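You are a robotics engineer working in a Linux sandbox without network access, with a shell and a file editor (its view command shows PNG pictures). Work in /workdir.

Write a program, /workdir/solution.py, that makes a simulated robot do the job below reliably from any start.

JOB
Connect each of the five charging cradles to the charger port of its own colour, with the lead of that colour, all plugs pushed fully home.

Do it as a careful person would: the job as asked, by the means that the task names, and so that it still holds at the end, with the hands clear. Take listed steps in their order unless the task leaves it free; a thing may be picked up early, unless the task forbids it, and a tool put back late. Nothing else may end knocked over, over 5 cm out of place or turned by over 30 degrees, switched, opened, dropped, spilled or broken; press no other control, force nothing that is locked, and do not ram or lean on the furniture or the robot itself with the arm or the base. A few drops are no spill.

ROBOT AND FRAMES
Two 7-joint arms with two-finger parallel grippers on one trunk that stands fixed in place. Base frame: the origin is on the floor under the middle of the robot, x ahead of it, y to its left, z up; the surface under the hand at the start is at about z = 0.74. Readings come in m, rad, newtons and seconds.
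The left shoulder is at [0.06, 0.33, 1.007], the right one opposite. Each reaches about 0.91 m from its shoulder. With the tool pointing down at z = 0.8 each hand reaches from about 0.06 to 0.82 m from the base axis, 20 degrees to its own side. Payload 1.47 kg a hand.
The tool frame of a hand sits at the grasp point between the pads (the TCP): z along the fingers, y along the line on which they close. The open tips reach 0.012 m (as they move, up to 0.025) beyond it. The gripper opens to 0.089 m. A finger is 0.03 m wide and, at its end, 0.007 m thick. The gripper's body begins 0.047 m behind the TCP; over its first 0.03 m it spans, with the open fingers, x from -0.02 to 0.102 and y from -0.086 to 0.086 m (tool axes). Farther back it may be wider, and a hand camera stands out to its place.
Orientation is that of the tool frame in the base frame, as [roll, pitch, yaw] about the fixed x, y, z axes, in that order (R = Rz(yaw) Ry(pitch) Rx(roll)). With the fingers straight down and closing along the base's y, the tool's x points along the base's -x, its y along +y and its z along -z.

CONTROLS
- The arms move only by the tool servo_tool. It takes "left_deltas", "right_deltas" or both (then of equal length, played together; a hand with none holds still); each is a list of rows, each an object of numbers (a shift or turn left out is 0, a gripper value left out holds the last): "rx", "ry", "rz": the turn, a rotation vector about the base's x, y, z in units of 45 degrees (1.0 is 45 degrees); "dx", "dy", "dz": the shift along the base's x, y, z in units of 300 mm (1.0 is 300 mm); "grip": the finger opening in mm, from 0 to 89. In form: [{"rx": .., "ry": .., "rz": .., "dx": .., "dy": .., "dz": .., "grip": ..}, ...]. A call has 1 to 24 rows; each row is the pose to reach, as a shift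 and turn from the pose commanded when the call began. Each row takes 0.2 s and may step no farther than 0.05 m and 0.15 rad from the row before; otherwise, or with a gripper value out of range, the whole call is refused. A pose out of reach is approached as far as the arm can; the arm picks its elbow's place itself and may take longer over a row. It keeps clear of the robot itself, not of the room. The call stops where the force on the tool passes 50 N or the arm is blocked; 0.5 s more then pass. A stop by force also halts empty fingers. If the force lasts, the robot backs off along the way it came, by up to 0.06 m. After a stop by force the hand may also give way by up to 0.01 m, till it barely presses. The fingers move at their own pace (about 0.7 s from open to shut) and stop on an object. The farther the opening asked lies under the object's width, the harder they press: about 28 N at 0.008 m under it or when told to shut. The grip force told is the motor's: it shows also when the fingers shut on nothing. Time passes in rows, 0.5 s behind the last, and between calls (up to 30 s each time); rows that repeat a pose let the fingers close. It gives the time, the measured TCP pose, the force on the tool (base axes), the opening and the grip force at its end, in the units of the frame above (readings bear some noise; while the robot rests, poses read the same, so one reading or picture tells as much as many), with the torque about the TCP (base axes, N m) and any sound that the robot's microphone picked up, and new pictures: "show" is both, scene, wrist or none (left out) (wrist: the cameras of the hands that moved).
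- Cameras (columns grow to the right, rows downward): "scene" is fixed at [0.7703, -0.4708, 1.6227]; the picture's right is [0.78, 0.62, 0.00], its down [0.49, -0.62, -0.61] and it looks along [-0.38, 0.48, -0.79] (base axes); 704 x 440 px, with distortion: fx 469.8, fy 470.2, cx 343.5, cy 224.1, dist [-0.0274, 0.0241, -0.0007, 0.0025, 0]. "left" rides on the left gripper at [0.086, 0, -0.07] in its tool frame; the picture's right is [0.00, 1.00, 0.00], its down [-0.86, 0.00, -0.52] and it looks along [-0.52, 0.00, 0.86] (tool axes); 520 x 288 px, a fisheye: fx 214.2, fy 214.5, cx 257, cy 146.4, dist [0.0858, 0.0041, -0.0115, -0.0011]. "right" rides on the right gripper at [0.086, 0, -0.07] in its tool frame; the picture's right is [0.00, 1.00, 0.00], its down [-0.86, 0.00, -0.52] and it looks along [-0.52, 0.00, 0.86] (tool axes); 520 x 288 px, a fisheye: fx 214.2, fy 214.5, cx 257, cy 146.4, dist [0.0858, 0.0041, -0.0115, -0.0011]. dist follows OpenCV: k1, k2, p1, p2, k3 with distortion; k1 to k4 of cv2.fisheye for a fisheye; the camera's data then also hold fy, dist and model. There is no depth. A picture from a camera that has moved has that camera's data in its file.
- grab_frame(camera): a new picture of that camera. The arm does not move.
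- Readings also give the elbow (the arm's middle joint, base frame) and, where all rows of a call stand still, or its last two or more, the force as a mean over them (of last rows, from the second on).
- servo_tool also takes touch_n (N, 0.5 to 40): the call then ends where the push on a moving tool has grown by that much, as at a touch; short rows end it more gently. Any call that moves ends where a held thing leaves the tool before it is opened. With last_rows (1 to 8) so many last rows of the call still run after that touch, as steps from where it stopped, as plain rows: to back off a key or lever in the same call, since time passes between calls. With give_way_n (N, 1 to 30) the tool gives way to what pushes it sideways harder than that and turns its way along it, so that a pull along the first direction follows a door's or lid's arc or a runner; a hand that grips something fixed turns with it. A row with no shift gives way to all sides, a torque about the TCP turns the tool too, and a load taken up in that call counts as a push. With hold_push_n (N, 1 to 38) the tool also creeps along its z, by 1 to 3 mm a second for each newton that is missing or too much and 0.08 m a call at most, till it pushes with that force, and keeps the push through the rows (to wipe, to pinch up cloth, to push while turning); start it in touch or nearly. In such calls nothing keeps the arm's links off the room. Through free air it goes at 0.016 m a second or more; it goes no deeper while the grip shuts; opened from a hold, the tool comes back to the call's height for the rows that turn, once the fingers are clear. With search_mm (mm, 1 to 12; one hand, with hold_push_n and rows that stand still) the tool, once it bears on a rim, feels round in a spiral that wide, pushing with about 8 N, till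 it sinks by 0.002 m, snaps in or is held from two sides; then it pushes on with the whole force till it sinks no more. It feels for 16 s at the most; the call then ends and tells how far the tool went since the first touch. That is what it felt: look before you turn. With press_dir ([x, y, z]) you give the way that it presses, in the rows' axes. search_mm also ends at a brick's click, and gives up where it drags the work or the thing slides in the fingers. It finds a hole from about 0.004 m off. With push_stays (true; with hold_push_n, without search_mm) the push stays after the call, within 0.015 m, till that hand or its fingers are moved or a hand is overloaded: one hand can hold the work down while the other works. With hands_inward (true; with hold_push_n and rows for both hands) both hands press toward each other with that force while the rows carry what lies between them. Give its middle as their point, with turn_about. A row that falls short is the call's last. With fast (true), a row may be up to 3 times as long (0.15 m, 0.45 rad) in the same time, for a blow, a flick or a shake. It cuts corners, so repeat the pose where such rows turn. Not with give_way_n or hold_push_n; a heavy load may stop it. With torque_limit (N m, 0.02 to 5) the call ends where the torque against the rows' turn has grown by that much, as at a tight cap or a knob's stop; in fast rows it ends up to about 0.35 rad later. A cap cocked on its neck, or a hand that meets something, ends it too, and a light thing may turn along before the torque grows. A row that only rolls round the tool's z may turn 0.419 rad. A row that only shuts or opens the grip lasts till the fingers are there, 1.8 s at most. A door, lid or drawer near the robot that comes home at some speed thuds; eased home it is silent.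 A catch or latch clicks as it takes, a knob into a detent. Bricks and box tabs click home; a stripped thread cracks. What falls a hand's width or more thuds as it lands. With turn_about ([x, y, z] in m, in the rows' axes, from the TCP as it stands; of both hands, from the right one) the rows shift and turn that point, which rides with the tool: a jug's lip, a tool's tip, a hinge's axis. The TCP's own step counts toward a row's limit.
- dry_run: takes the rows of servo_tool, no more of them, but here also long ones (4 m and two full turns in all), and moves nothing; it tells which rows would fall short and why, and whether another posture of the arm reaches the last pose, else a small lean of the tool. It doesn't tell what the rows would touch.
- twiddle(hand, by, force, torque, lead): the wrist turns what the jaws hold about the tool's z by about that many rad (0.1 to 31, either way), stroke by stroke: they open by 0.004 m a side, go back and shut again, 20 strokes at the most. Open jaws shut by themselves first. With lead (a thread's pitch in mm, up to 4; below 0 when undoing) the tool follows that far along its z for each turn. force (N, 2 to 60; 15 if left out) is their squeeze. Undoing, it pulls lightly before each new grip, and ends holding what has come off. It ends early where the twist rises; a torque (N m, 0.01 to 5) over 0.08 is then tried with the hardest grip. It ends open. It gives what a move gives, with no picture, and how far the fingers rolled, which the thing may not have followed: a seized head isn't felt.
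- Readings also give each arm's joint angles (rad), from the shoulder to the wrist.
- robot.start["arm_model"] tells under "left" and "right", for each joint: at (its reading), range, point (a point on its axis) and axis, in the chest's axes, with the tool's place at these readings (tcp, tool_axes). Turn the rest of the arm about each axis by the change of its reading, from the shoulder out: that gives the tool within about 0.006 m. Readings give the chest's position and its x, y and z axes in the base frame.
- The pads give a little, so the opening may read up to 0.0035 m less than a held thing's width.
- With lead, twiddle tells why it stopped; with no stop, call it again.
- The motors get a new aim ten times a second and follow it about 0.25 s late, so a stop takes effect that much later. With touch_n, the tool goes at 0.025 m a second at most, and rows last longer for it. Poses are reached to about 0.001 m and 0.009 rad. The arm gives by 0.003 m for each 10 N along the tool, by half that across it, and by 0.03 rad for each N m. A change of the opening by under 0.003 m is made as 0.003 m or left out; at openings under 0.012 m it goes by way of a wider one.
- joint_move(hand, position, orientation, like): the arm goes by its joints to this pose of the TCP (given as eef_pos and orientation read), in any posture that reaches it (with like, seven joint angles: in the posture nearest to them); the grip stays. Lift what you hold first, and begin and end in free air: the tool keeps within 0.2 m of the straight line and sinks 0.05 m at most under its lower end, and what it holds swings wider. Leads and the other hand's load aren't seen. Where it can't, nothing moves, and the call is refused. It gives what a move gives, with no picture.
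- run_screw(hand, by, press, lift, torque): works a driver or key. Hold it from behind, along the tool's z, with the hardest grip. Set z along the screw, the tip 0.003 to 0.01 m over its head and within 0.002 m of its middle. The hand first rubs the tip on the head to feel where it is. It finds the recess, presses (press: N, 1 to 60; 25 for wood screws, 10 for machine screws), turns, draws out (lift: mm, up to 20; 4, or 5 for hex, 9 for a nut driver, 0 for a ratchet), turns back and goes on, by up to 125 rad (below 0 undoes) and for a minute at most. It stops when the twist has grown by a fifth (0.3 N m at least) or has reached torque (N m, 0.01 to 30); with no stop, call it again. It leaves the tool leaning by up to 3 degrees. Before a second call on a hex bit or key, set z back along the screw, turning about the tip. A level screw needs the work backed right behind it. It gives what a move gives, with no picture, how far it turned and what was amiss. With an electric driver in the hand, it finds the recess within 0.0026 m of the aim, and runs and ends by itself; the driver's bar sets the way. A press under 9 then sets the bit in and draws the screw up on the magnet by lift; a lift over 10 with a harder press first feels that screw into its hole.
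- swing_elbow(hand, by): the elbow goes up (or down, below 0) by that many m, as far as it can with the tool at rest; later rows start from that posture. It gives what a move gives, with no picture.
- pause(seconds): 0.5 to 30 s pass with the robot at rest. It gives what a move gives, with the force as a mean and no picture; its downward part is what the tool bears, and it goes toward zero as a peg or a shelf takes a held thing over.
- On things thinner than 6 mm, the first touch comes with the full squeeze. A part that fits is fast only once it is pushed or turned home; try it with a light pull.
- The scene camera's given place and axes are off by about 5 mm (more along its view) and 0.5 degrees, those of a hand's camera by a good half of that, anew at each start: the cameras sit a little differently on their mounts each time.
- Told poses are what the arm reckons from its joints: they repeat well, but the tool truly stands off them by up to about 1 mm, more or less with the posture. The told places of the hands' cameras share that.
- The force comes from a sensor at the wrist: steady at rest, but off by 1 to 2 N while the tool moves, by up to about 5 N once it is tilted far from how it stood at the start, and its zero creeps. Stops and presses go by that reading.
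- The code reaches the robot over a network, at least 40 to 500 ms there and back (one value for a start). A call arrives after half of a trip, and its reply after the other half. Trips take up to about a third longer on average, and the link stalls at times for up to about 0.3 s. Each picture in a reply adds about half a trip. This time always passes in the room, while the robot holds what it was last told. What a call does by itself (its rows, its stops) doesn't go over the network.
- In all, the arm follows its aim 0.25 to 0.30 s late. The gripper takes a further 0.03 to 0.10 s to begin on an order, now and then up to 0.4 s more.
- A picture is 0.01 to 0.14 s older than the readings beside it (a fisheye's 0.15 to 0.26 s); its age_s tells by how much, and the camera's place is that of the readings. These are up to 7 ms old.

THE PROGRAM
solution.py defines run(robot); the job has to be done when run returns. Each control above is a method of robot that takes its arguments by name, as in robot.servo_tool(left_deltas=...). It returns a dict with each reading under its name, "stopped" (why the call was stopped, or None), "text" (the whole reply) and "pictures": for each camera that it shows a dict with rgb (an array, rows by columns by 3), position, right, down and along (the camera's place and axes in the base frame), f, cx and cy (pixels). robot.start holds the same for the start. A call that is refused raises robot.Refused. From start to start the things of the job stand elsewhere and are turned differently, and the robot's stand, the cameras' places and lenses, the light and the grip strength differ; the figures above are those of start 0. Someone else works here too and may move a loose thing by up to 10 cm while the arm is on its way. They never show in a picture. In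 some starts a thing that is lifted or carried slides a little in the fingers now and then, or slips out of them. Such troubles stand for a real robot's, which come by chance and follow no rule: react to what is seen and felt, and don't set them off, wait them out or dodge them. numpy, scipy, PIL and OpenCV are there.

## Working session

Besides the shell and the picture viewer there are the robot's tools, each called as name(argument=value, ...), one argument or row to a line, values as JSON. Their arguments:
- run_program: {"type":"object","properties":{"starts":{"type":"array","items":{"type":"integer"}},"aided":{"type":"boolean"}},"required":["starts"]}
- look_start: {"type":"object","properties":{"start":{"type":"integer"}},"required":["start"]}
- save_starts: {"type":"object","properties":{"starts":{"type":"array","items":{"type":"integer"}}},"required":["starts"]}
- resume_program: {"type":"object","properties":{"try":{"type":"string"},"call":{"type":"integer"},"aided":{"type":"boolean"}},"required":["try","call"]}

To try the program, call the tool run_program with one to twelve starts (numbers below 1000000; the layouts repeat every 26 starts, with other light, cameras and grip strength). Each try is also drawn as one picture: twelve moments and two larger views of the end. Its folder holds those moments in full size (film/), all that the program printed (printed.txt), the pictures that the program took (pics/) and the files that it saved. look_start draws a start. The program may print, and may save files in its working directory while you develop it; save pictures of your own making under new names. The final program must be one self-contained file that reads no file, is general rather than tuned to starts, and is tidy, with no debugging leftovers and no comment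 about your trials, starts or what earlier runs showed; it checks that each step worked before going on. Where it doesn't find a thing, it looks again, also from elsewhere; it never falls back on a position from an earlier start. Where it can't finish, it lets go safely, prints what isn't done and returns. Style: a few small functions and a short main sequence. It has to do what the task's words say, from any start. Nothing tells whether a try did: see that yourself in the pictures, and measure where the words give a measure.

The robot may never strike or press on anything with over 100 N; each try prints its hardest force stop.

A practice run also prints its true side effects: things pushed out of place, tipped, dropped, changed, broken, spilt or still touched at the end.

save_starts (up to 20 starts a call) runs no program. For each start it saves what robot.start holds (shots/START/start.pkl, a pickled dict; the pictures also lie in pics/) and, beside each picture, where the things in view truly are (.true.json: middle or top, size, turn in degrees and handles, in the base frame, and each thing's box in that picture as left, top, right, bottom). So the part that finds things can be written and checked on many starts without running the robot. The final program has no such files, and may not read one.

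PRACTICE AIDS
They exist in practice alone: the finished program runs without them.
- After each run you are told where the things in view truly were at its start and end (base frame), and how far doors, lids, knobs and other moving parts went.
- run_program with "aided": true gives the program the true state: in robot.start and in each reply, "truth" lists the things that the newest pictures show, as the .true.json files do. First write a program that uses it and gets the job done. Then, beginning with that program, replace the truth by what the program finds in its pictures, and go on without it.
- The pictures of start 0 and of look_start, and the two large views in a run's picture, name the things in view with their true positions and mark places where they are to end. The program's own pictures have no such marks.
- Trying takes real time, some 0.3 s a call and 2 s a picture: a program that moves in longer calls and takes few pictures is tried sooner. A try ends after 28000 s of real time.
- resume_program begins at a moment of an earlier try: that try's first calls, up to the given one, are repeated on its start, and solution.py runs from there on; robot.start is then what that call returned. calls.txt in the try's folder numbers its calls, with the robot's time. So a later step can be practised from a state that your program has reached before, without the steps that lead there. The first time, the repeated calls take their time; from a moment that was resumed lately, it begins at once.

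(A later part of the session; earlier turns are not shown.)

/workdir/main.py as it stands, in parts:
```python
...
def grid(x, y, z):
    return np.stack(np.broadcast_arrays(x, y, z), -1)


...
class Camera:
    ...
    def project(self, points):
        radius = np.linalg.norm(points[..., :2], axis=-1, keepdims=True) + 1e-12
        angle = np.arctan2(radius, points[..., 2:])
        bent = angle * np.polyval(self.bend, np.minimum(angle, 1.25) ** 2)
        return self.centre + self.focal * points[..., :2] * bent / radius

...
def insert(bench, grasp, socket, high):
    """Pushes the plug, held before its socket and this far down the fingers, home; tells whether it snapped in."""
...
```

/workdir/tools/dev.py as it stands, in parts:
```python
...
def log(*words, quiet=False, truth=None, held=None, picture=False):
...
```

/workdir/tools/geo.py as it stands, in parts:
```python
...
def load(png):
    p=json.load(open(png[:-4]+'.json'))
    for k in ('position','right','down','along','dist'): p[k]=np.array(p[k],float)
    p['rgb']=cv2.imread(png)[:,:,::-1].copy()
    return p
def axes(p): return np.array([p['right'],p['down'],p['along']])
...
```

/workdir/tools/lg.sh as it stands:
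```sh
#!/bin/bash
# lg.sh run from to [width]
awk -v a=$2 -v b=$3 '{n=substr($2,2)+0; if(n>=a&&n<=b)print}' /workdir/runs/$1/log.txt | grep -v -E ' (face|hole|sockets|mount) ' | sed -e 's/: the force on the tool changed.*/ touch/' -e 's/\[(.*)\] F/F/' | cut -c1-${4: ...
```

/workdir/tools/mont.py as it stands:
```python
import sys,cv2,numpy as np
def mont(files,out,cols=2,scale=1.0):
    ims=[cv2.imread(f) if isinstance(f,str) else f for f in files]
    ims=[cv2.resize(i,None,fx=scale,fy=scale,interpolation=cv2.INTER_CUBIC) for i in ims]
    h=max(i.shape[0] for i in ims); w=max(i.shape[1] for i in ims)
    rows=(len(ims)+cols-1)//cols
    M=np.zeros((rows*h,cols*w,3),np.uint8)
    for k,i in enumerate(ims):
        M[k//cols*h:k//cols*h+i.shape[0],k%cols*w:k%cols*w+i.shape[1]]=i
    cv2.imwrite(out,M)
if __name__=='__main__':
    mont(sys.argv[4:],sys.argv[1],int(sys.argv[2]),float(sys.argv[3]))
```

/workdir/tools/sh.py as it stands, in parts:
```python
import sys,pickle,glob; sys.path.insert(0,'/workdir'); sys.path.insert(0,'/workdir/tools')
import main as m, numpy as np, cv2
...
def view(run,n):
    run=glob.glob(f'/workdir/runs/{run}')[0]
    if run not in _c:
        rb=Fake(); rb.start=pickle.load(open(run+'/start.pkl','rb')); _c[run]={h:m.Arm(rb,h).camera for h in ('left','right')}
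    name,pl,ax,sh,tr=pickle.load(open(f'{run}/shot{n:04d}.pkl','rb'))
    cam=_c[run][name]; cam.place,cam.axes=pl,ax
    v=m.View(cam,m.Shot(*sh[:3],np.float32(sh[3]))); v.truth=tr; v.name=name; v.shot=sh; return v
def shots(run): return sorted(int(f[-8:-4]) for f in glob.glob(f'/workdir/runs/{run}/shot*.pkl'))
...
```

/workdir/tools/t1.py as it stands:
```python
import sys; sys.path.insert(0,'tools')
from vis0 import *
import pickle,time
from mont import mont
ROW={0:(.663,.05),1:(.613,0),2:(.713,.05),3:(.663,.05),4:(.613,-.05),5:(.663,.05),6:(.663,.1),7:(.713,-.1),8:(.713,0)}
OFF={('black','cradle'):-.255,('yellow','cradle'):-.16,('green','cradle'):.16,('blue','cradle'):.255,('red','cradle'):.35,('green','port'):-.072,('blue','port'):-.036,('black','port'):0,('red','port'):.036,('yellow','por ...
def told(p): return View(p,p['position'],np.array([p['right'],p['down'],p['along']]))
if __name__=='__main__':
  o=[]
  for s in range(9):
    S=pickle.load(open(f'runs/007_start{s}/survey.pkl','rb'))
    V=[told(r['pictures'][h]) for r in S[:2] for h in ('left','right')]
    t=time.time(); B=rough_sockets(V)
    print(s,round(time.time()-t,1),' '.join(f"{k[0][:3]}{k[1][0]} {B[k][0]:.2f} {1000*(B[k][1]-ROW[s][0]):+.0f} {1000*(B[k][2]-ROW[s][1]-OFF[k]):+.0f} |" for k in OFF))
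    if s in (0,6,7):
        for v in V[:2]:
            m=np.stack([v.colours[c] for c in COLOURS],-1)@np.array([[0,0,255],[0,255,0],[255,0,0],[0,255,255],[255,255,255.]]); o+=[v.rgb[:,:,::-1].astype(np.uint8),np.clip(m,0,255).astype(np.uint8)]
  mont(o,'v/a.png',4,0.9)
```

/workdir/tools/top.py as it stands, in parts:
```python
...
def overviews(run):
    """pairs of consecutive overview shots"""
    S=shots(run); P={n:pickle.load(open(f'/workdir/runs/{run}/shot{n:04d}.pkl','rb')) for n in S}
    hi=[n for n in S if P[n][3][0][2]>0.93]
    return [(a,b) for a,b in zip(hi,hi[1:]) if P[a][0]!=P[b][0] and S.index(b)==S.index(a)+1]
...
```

View /workdir/v/a.png

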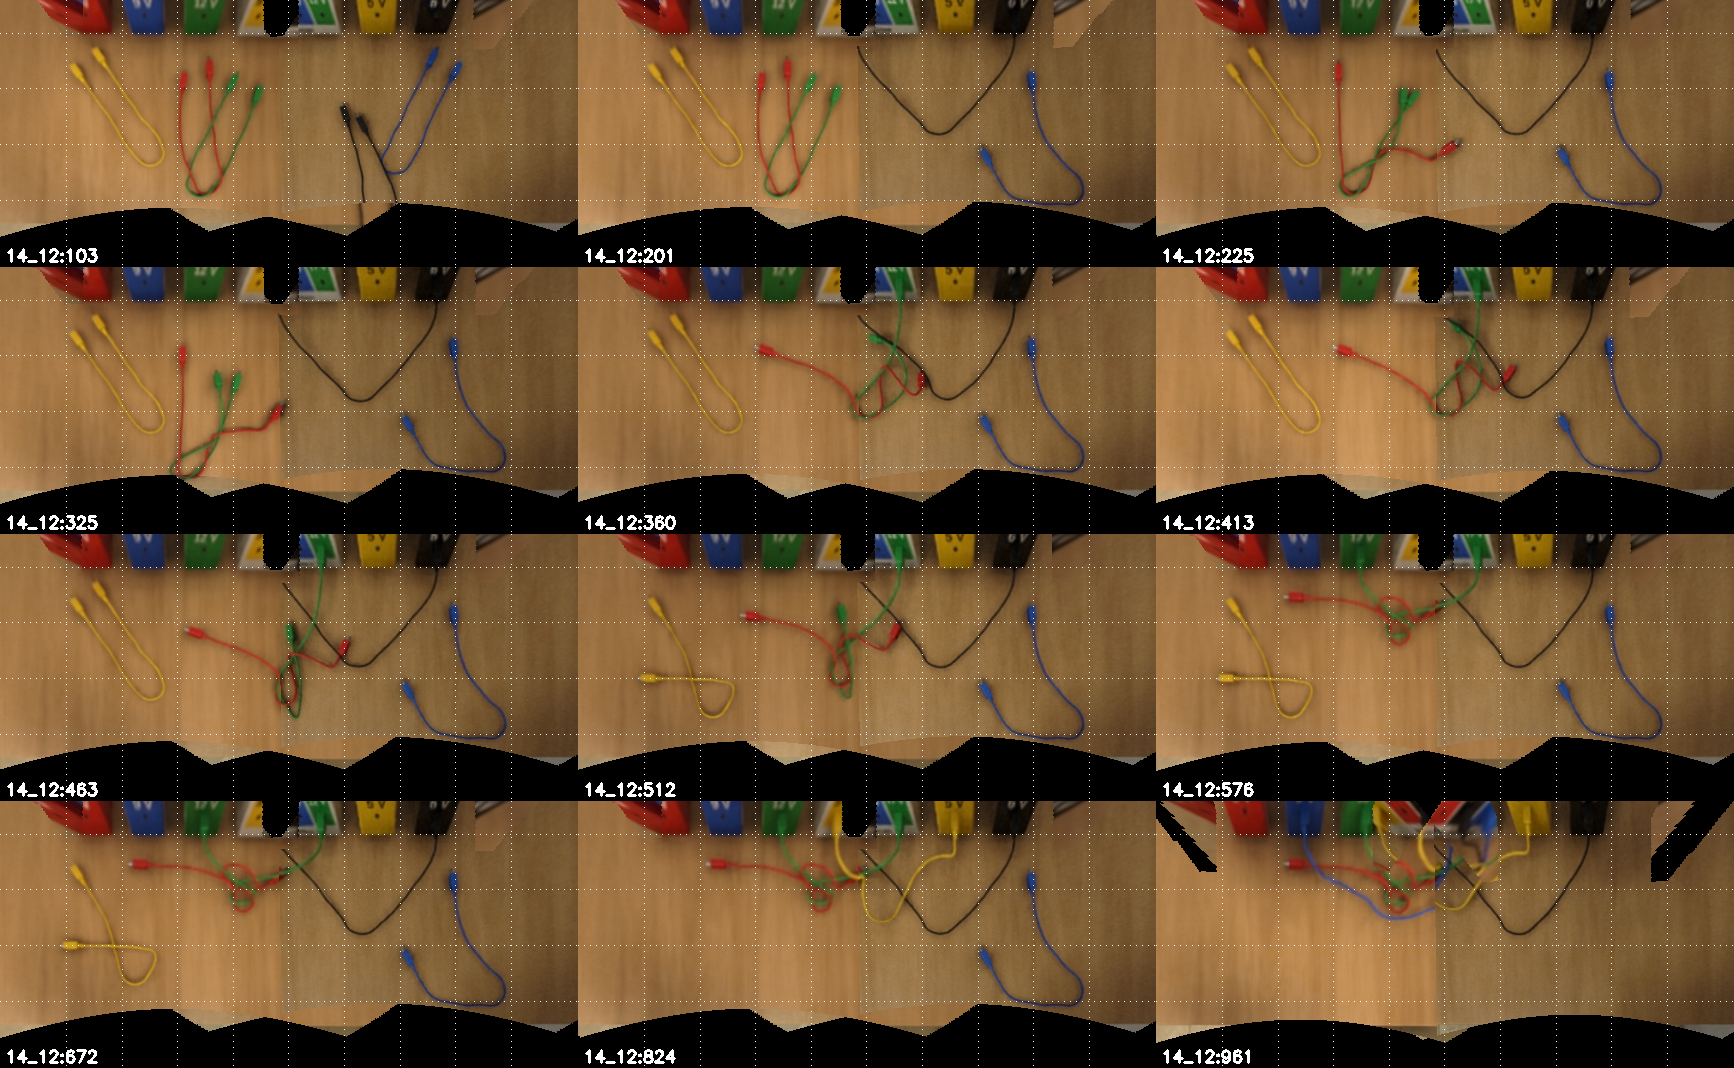

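```bash
cd /workdir; tools/lg.sh 014_start12 565 600 200 | grep -v -E 'joints|effort|plugs (blue|yell)' | head -8; cat > /tmp/lay.py <<'E'
import sys; sys.path.insert(0,'/workdir/tools')
from sh import *
from t1 import ROW
o=[]
for s in range(26):
    S=pickle.load(open(f'/workdir/shots/{s}/start.pkl','rb')); P=S['pictures']['scene']; face,c=ROW[s]
    xs=face+np.arange(0.04,-0.36,-0.002); ys=c+np.arange(0.46,-0.5,-0.002)
    G=m.grid(xs[:,None],ys,0.743); A=np.array([P[k] for k in ('right','down','along')]); q=((G-P['position'])@A.T).reshape(-1,3)
    K=np.array([[P['f'],0,P['cx']],[0,P['fy'],P['cy']],[0,0,1]])
    px=cv2.projectPoints(q,np.zeros(3),np.zeros(3),K,np.array(P['dist'],float))[0].reshape(*G.shape[:2],2)
    im=cv2.remap(np.ascontiguousarray(P['rgb'][:,:,::-1]),np.float32(px),None,cv2.INTER_CUBIC); cv2.putText(im,str(s),(3,195),0,0.7,(255,255,255),2); o.append(im)
mont(o,'/workdir/v/a.png',4,1.0)
E
grep -n 'ROW' tools/t1.py | head -3 | cut -c1-300; python /tmp/lay.py 2>&1 | tail -3
```

```text
 920.5 #565 plugs red ['(0.5602 0.2775 88d q0.85)', '(0.5468 0.0090 -53d q0.74)', '(0.5201 0.0563 106d q0.57)', '(0.5309 0.1148 -111d q0.55)', '(0.5239 0.0954 -114d q0.54)'] | TRUE (0.5595 0.2810 0.74
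 920.5 #565 MOVE red cradle (0.5602 0.2775 88d q0.85) [0.395 0.074 0.776] True None
 926.7 #568 inspect left ['(0.5592 0.2795 87d q0.88)'] | TRUE (0.5595 0.2810 0.746 88d t90) (0.5261 0.0253 0.746 156d t90)
 926.7 #568 crossed 0 [0.169 0.005] [(0.02, 0.0), (0.07, 0.2), (0.072, 0.2)] 66
 962.3 #589 plugs red ['(0.5604 0.2782 88d q0.86)', '(0.5470 0.0094 -53d q0.73)', '(0.5242 0.0954 -114d q0.56)', '(0.5205 0.0568 106d q0.56)', '(0.5439 0.1397 51d q0.51)'] | TRUE (0.5595 0.2810 0.746 
 962.3 #589 MOVE red cradle (0.5604 0.2782 88d q0.86) [0.395 0.074 0.776] True None
 968.0 #592 inspect left ['(0.5595 0.2797 87d q0.87)'] | TRUE (0.5595 0.2810 0.746 88d t90) (0.5261 0.0253 0.746 156d t90)
 968.0 #592 crossed 0 [0.168 0.004] [(0.02, 0.0), (0.07, 0.2), (0.072, 0.2)] 66
5:ROW={0:(.663,.05),1:(.613,0),2:(.713,.05),3:(.663,.05),4:(.613,-.05),5:(.663,.05),6:(.663,.1),7:(.713,-.1),8:(.713,0)}
14:    print(s,round(time.time()-t,1),' '.join(f"{k[0][:3]}{k[1][0]} {B[k][0]:.2f} {1000*(B[k][1]-ROW[s][0]):+.0f} {1000*(B[k][2]-ROW[s][1]-OFF[k]):+.0f} |" for k in OFF))
    S=pickle.load(open(f'/workdir/shots/{s}/start.pkl','rb')); P=S['pictures']['scene']; face,c=ROW[s]
                                                                                                ~~~^^^
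KeyError: 9
```

View /workdir/v/a.png

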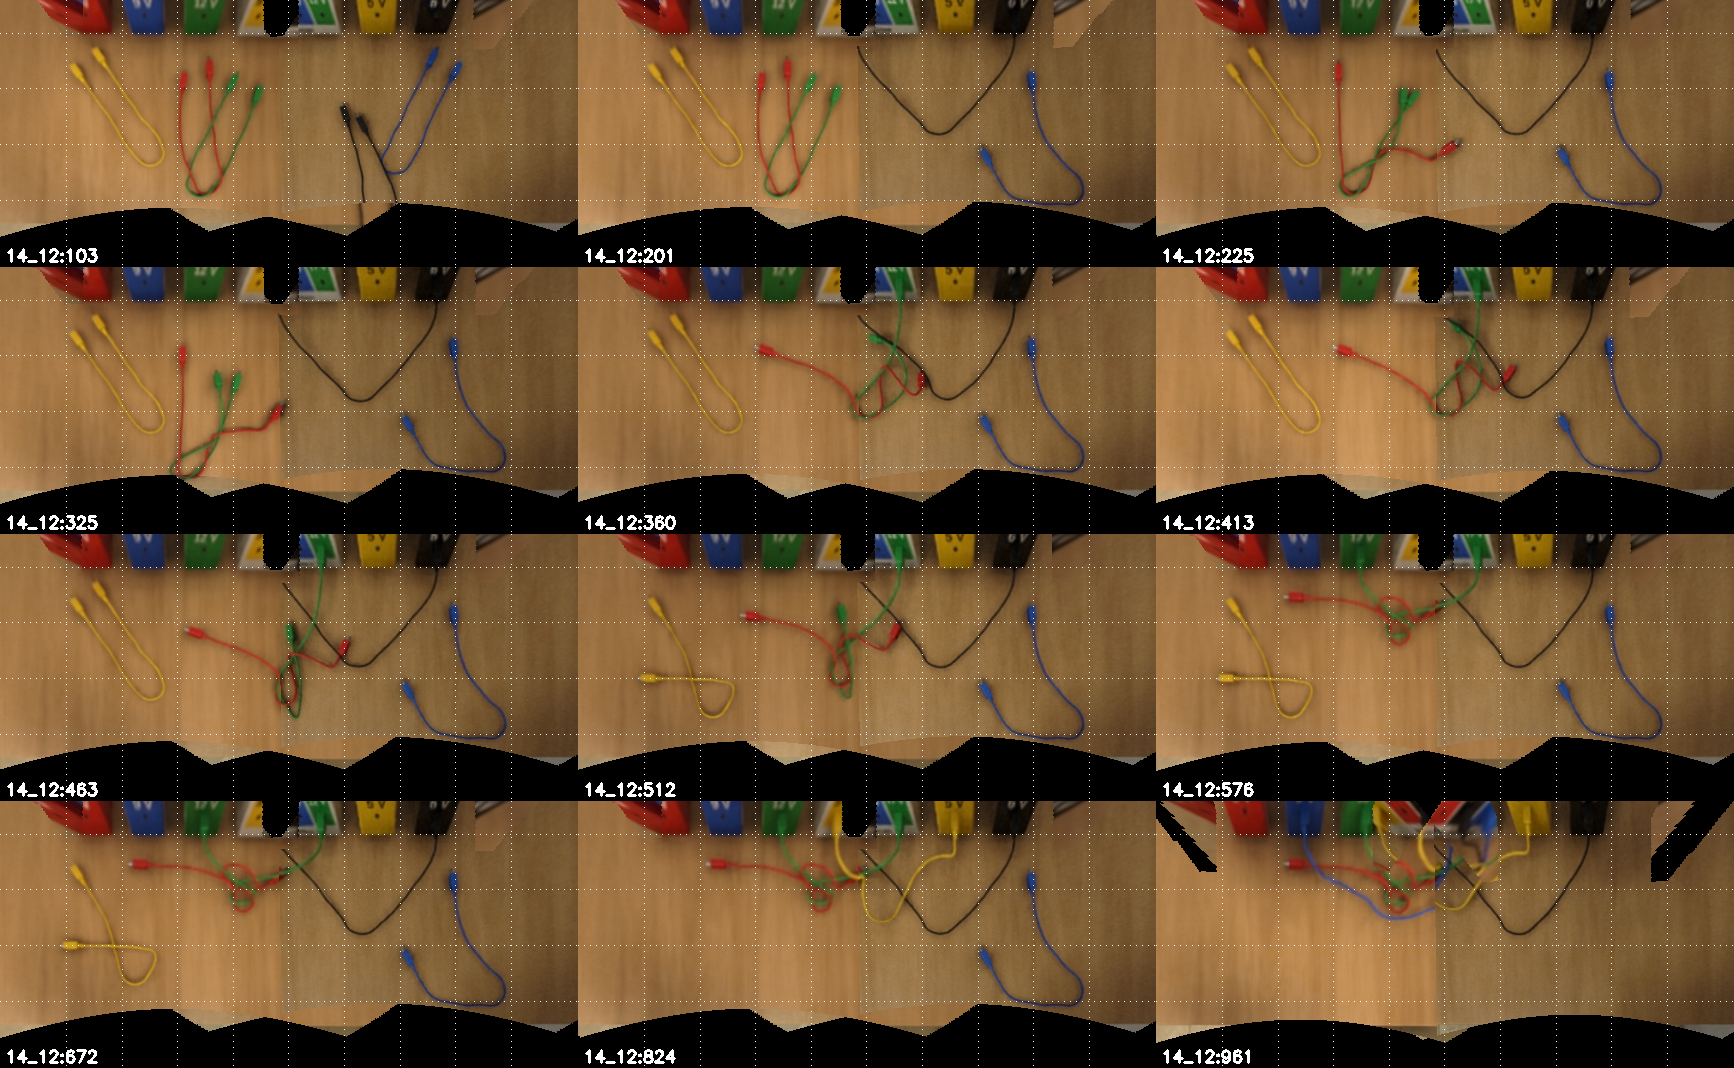

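```bash
cd /workdir; sed -i 's/; face,c=ROW\[s\]//; s/xs=face+np.arange(0.04,-0.36,-0.002); ys=c+np.arange(0.46,-0.5,-0.002)/xs=np.arange(0.72,0.26,-0.002); ys=np.arange(0.5,-0.56,-0.002)/; s/from t1 import ROW//; s/(3,195)/(3,225)/; s/,4,1.0)/,4,0.9)/' /tmp/lay.py; python /tmp/lay.py 2>&1 | tail -3; grep -h 'out of reach' runs/01[34]*/log.txt | sed -e 's/hand out of reach.*can: //' -e 's/(1 is at the shoulder)//' | cut -c1-130 | awk '{$1="";print}' | head -40; python - <<'E'
import pickle,numpy as np,glob,re
S=pickle.load(open('/workdir/runs/012_start0/start.pkl','rb')); print(S['arm_model']['left']['range'],S['arm_model']['right']['range'])
J=[]
for f in glob.glob('/workdir/runs/014*/log.txt'):
    for l in open(f):
        if ' joints ' in l: J.append([float(x) for x in re.findall(r'-?\d+\.\d*',l.split('joints')[1])])
J=np.array(J); np.set_printoptions(linewidth=200,suppress=True); print(np.percentile(J,[0,5,25,50,75,95,100],axis=0).round(1))
E
```

```text
 #48 left row 1 (row 1: joint 1 at its end ; short by 0.008 m and 0.0 rad)
 #52 left row 1 (row 1: joint 1 at its end ; short by 0.043 m and 0.105 rad)
 #55 left row 2 (row 2: joint 1 at its end ; short by 0.023 m and 0.0 rad)
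 #44 left row 4 (row 4: joint 1 at its end ; short by 0.006 m and 0.0 rad)
 #71 right row 3 (row 3: joint 1 at its end ; short by 0.009 m and 0.0 rad)
 #521 left row 8 (row 8: joint 1, 3, 7 at its end ; short by 0.02 m and 0.07 rad)
 #937 left row 2 (row 2: joint 3, 7 at its end ; short by 0.035 m and 0.017 rad)
 #15 right row 1
 #56 left row 1 (row 1: joint 1 at its end ; short by 0.033 m and 0.07 rad)
 #59 left row 1 (row 1: joint 1 at its end ; short by 0.04 m and 0.087 rad)
 #62 left row 1 (row 1: joint 1 at its end ; short by 0.039 m and 0.087 rad)
 #65 left row 2 (row 2: joint 1 at its end ; short by 0.023 m and 0.0 rad)
 #81 right row 1 (row 1: joint 1 at its end ; short by 0.039 m and 0.087 rad)
 #84 right row 2 (row 2: joint 1 at its end ; short by 0.023 m and 0.0 rad)
 #346 left row 1 (row 1: joint 3, 7 at its end ; short by 0.01 m and 0.035 rad)
 #361 left row 1 (row 1: joint 3, 7 at its end ; short by 0.01 m and 0.017 rad)
 #362 right row 10 (row 10: the arm would meet the other arm; short by 0.019 m and 0.087 rad)
 #365 right row 1 (row 1: the arm would meet the other arm; short by 0.022 m and 0.035 rad)
 #370 left row 1 (row 1: joint 3, 7 at its end ; short by 0.037 m and 0.087 rad)
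 #373 left row 1 (row 1: joint 3, 7 at its end ; short by 0.025 m and 0.0 rad)
 #721 left row 2 (row 2: joint 3, 7 at its end ; short by 0.035 m and 0.017 rad)
 #48 left row 1 (row 1: joint 1 at its end ; short by 0.007 m and 0.0 rad)
 #52 left row 1 (row 1: joint 1 at its end ; short by 0.042 m and 0.105 rad)
 #55 left row 1 (row 1: joint 1 at its end ; short by 0.011 m and 0.0 rad)
 #81 right row 1 (row 1: joint 1 at its end ; short by 0.037 m and 0.087 rad)
 #84 right row 2 (row 2: joint 1 at its end ; short by 0.022 m and 0.0 rad)
[[-3.05433, 3.05433], [-2.02458, 2.05949], [-3.05433, 3.05433], [-0.05236, 3.15905], [-3.05433, 3.05433], [-1.65806, 3.10669], [-3.05433, 3.05433]] [[-3.05433, 3.05433], [-2.02458, 2.05949], [-3.05433, 3.05433], [-0.05236, 3.15905], [-3.05433, 3.05433], [-1.65806, 3.10669], [-3.05433, 3.05433]]
[[-2.3  0.1  1.4  1.9 -1.1  1.1 -2.9 -2.3  0.1  0.5  1.8 -1.3  1.  -2.9]
 [-1.8  0.4  1.6  2.  -1.1  1.1 -2.6 -1.5  0.2  1.3  1.9 -1.2  1.1 -2.6]
 [-1.6  0.6  1.8  2.1 -0.8  1.2 -2.4 -1.5  0.4  1.7  2.  -0.8  1.2 -2.4]
 [-1.5  0.7  1.9  2.2 -0.7  1.3 -2.4 -1.3  0.6  1.9  2.2 -0.6  1.2 -2.4]
 [-1.4  0.8  2.1  2.3 -0.6  1.4 -2.3 -1.1  0.9  2.   2.2 -0.4  1.5 -2.2]
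 [-1.   1.1  2.2  2.5 -0.3  1.5 -2.2 -0.7  1.3  2.1  2.4 -0.2  1.7 -2. ]
 [-0.7  1.2  2.5  2.5 -0.1  1.6 -2.  -0.1  1.5  2.6  2.5 -0.1  1.8 -1.8]]
```

View /workdir/v/a.png

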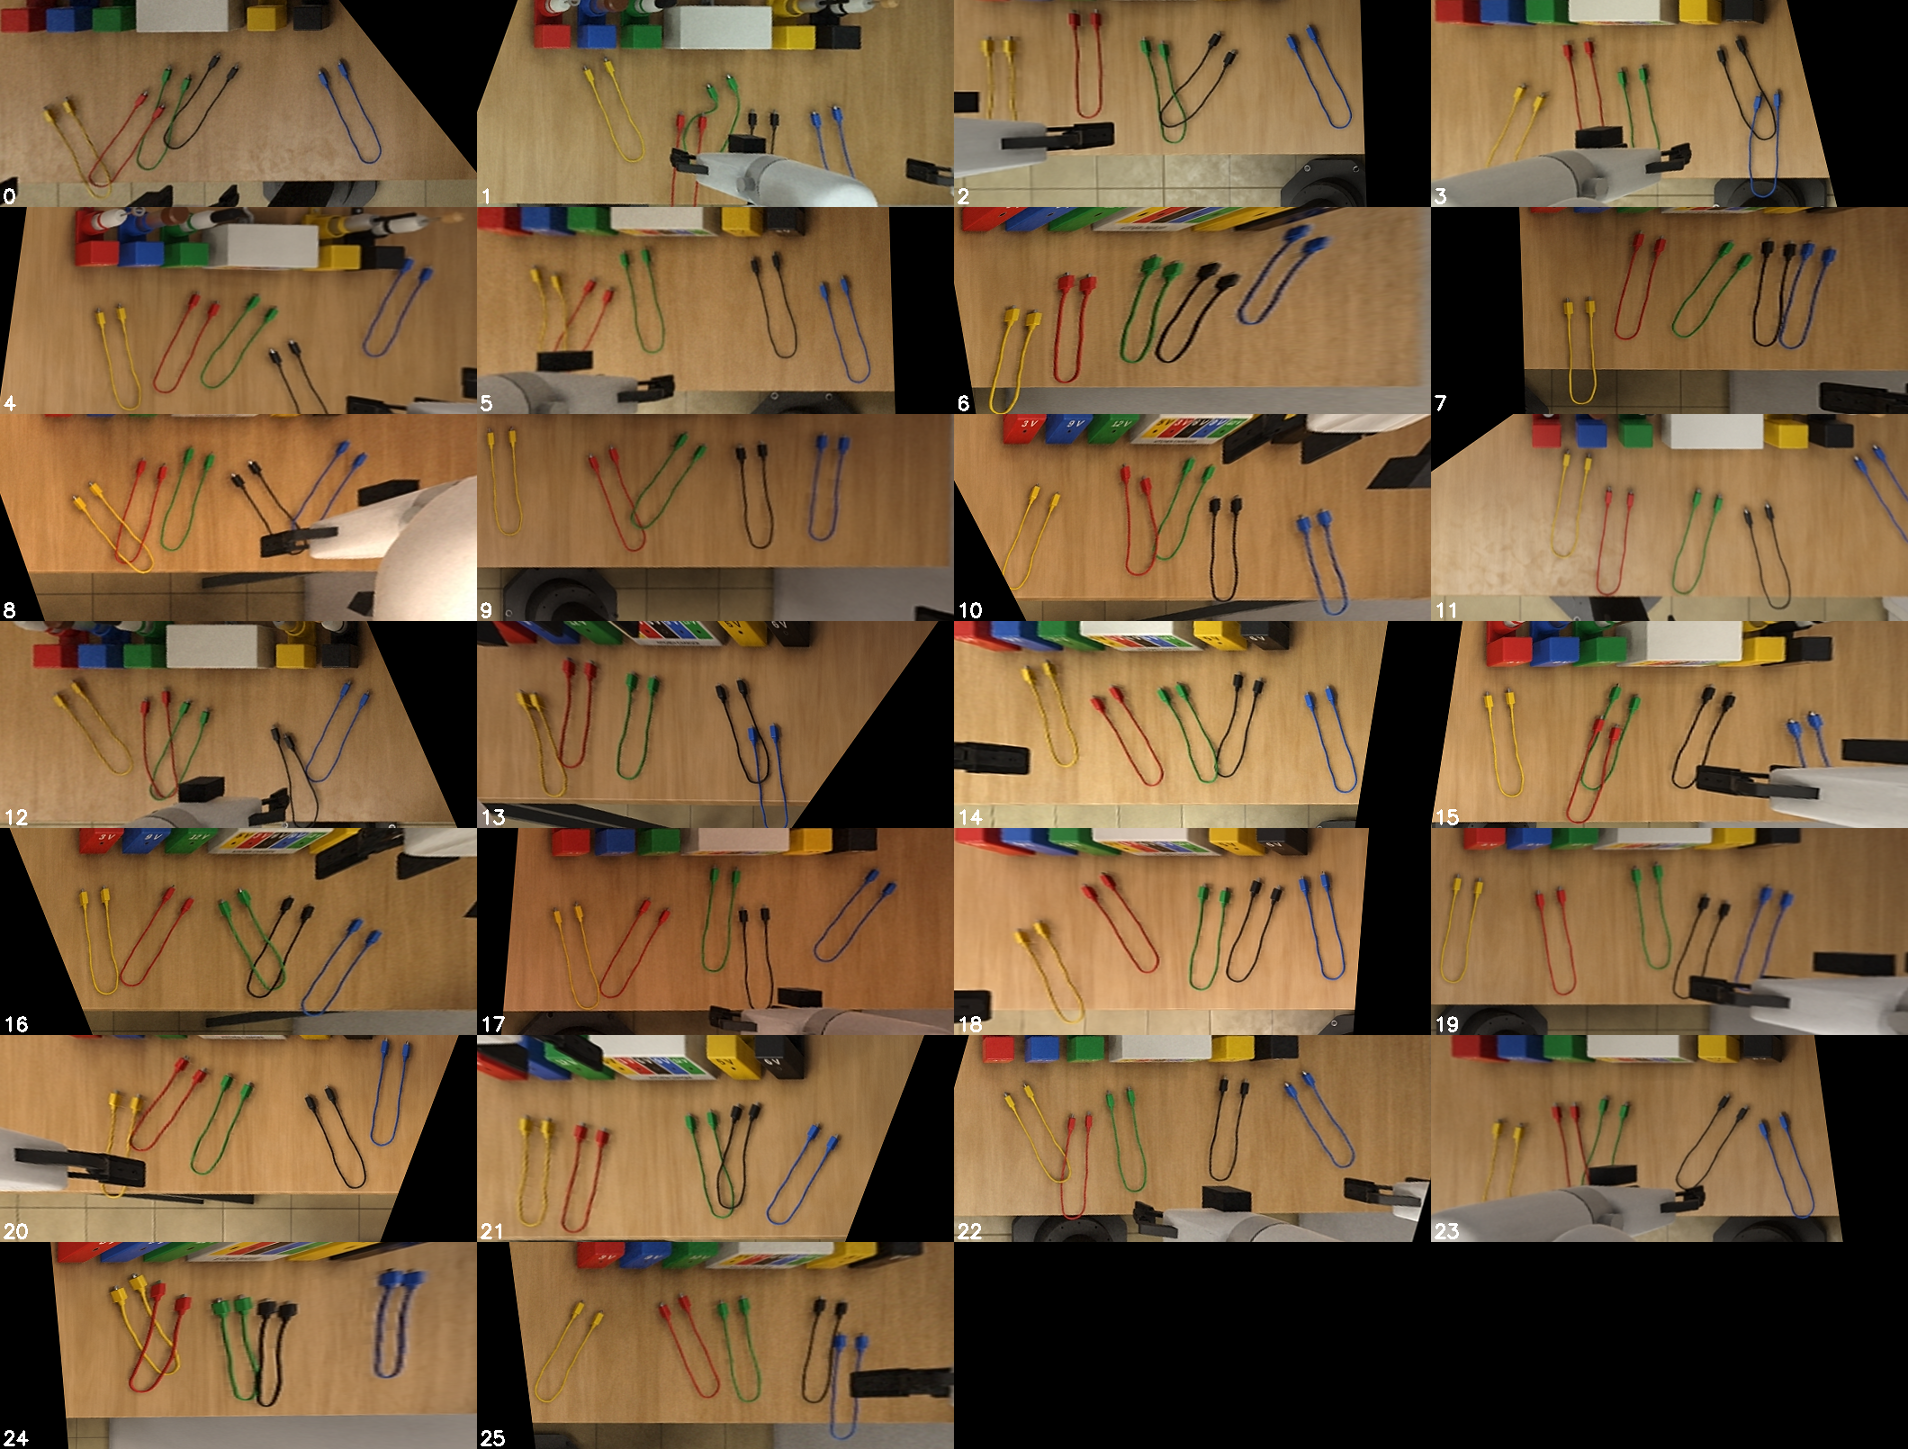

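```bash
cd /workdir; tools/lg.sh 014_start2 321 372 210 | grep -v -E 'joints|effort|plugs'; echo; tools/lg.sh 014_start8 384 500 210 | grep -v -E 'joints|effort|plugs'; python tools/top.py 3 14_8:87,319,384,429,522 14_0:90,218,289,391,462,575,672
```

```text
 561.6 #321 MOVE green port (0.6057 -0.2283 -80d q0.83) [ 0.512 -0.122  0.776] True None
 567.4 #324 inspect right ['(0.6056 -0.2288 -78d q0.91)'] | TRUE (0.6223 0.0712 0.746 19d t90) (0.6065 -0.2288 0.747 -79d t84)
 567.4 #324 crossed 0 [0.    0.081] [(0.02, 0.0), (0.042, 0.17), (0.044, 0.2)] 43
 577.9 #331 pick 20 right tilt 6.0 yaw -78.0 flip False off [ 0.  -0.3 -0.2] w 0.0122 F [ 0.1 -0.1 -0.4] | INHAND [-0.3  1.1  1.1] dyaw -0 tilt 84 [ 0.6067 -0.2287  0.747 ]
 592.1 #335 carry True [ 0.6322 -0.0214  0.8457] w 0.0122 F [ 0.1 -0.3 -0.7] | INHAND [ 1.3 -0.5  2. ] dyaw -0 tilt 84 [ 0.656  -0.0222  0.823 ]
 599.6 #340 aim ('green', 'port') 0 0 | INHAND [ 1.1 -0.4  1.2] dyaw -1 tilt 84 [ 0.695  -0.0212  0.777 ]
 608.8 #346 push False 5.0 F [-24.8  -9.5  10.1] end [ 0.6854 -0.0208  0.8018]
 616.5 #353 aim ('green', 'port') 0 0.0022 | INHAND [ 0.9 -0.5  1.7] dyaw -0 tilt 84 [ 0.694  -0.0222  0.78  ]
 625.9 #359 push False 4.8 F [-25.4  -8.4   5.6] end [ 0.6852 -0.0207  0.8024]
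 631.4 #364 aim ('green', 'port') 0 -0.0022 | INHAND [1.  0.3 1.6] dyaw -0 tilt 83 [ 0.694  -0.0212  0.775 ]
 638.2 #368 push False 0.7 F [-16.3  -3.9   3.8] end [ 0.6808 -0.0189  0.7975]

 560.1 #384 unwind right [-1.599, -0.234, 1.836, 1.944, 0.251, 1.152, -3.004] [-1.018, 0.445, 1.581, 1.813, -0.449, 1.361, -2.473]
 560.1 #384 MOVE yellow cradle (0.4966 0.0183 -42d q0.85) [ 0.516 -0.162  0.776] True None
 565.8 #388 inspect right ['(0.4992 0.0173 -43d q0.74)'] | TRUE (0.4990 0.0196 0.749 -40d t91) (0.7130 0.0720 0.776 0d t89)
 565.8 #388 crossed 0 [0.    0.003] [(0.02, 0.0), (-0.018, 0.04), (0.068, 0.05)] 66
 575.0 #395 pick 20 right tilt 0.0 yaw -43.0 flip False off [-0.3 -0.5 -0.5] w 0.0168 F [0.1 0.3 0.4] | INHAND [-1.9  0.2  3.5] dyaw 1 tilt 91 [0.4977 0.0183 0.749 ]
 587.7 #404 MOVE yellow cradle (0.4962 0.0167 -46d q0.84) [ 0.516 -0.162  0.776] True None
 593.4 #408 inspect right ['(0.4982 0.0163 -46d q0.74)'] | TRUE (0.4978 0.0185 0.749 -41d t92) (0.7130 0.0720 0.776 0d t89)
 593.4 #408 crossed 0 [0.002 0.   ] [(-0.018, 0.04), (0.068, 0.05), (0.07, 0.05)] 66
 604.4 #417 pick -18 right tilt 0.0 yaw -46.0 flip False off [-0.1 -0.3 -0.4] w 0.0051 F [0.2 0.1 0.4] | INHAND [-40.7   0.8   7.1] dyaw 5 tilt 93 [0.4968 0.0185 0.749 ]
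 604.4 #417 spot (array([ 0.53036119, -0.12821088,  0.746     ]), -0.7)
 612.0 #419   STOP stopped in row 3 (right hand): the held thing left the tool; the commanded pose is now the measured one
 612.0 #420 carry False [ 0.5134 -0.0763  0.8441] w 0.0 F [-0.1  0.2  0.2] | INHAND [-57.2  70.6 -72.8] dyaw 75 tilt 101 [0.5329 0.0011 0.748 ]
 612.0 #421 carry False [ 0.5134 -0.0763  0.8441] w 0.0 F [-0.1  0.2  0.2] | INHAND [-57.2  70.6 -72.8] dyaw 75 tilt 101 [0.5329 0.0011 0.748 ]
 612.0 #421 lay [ 0.5134 -0.0763  0.8441] w 0.0 F [-0.1  0.2  0.2]
 623.1 #429 MOVE yellow cradle (0.5252 -0.0167 -61d q0.81) [ 0.516 -0.162  0.776] True None
 629.9 #433 inspect right ['(0.5285 -0.0185 -59d q0.89)'] | TRUE (0.5329 0.0011 0.748 33d t101) (0.7130 0.0720 0.776 0d t89)
 629.9 #433 crossed 0 [0.    0.004] [(0.02, 0.0), (-0.018, 0.22), (0.142, 0.27)] 66
 640.8 #442 pick 20 right tilt 0.0 yaw -59.0 flip False off [-0.   0.3  0. ] w 0.0121 F [-0.1  0.1  0.4] | INHAND [-15.2  12.7   2.1] dyaw 93 tilt 101 [0.5318 0.0013 0.748 ]
 653.2 #445 carry True [ 0.6388 -0.1605  0.8436] w 0.0121 F [0.3 0.7 0.1] | INHAND [-15.7  13.4   2.7] dyaw 94 tilt 101 [ 0.6429 -0.147   0.823 ]
 661.0 #452 aim ('yellow', 'cradle') 0 0 | INHAND [-15.6  13.4   2. ] dyaw 94 tilt 100 [ 0.6811 -0.147   0.778 ]
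 665.3 #455 push False 0.2 F [-12.7  -1.7   2.6] end [ 0.6854 -0.1597  0.7984]
 669.1 #460 aim ('yellow', 'cradle') 0 0.0022 | INHAND [-15.2  12.5   2.1] dyaw 92 tilt 101 [ 0.6813 -0.148   0.78  ]
 673.3 #463 push False 0.8 F [-13.2  -1.8   3.2] end [ 0.6858 -0.1598  0.8002]
 677.3 #468 aim ('yellow', 'cradle') 0 -0.0022 | INHAND [-14.7  12.6   2. ] dyaw 91 tilt 101 [ 0.6825 -0.148   0.776 ]
 688.2 #478 push False 12.0 F [-36.8  -6.8   4.9] end [ 0.6971 -0.1601  0.7915]
 699.7 #489 push False 4.8 F [-39.1  -9.2  12.8] end [ 0.698  -0.1602  0.7973]
 706.3 #496 aim ('yellow', 'cradle') 0.0028 0 | INHAND [-19.6  12.6   0.1] dyaw 86 tilt 96 [ 0.6767 -0.146   0.776 ]
```

View /workdir/v/a.png

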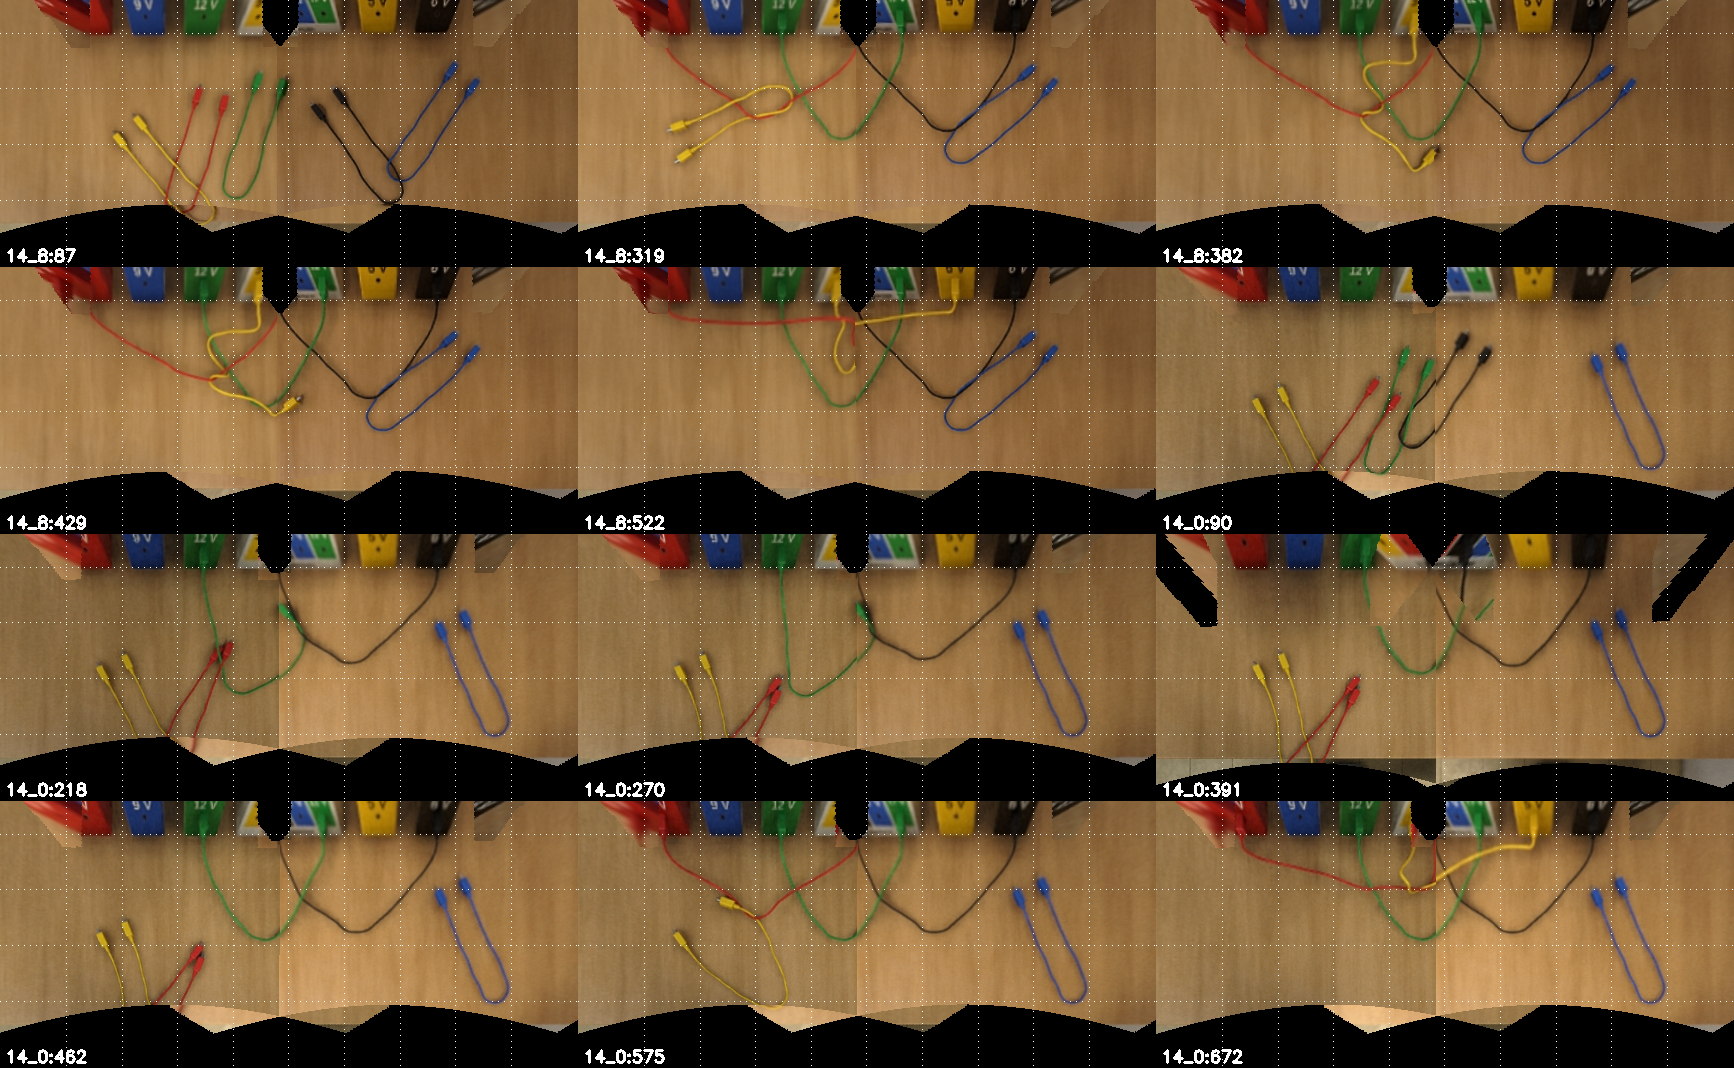

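```bash
cd /workdir; cat > /tmp/z.py <<'E'
import sys; sys.path.insert(0,'/workdir/tools')
from top import *
o=[]
for r,cx,cy in [('014_start0',.36,.26),('014_start0',.44,.12),('014_start1',.39,.02),('014_start2',.45,.01),('014_start8',.42,.18),('014_start8',.46,-.19),('014_start12',.39,.14),('014_start13',.42,-.12),('014_start15',.41,.13),('014_start5',.42,.3),('013_start3',.44,-.28),('013_start9',.45,.13)]:
    S=shots(r); ns=overviews(r)[0]; res=0.0004
    xs=cx+np.arange(0.09,-0.09,-res); ys=cy+np.arange(0.09,-0.09,-res); G=m.grid(xs[:,None],ys,0.744)
    v=min((view(r,n) for n in ns),key=lambda v:abs(v.position[1]-cy))
    im=cv2.remap(v.rgb,np.float32(v.camera.project((G-v.position)@v.axes.T)),None,cv2.INTER_CUBIC); im=np.ascontiguousarray(np.clip(im,0,255)[:,:,::-1].astype(np.uint8))
    cv2.putText(im,r,(3,20),0,0.7,(255,255,255),2); o.append(im)
mont(o,'/workdir/v/a.png',4,1.0)
E
python /tmp/z.py
```

```text
(no output)
```

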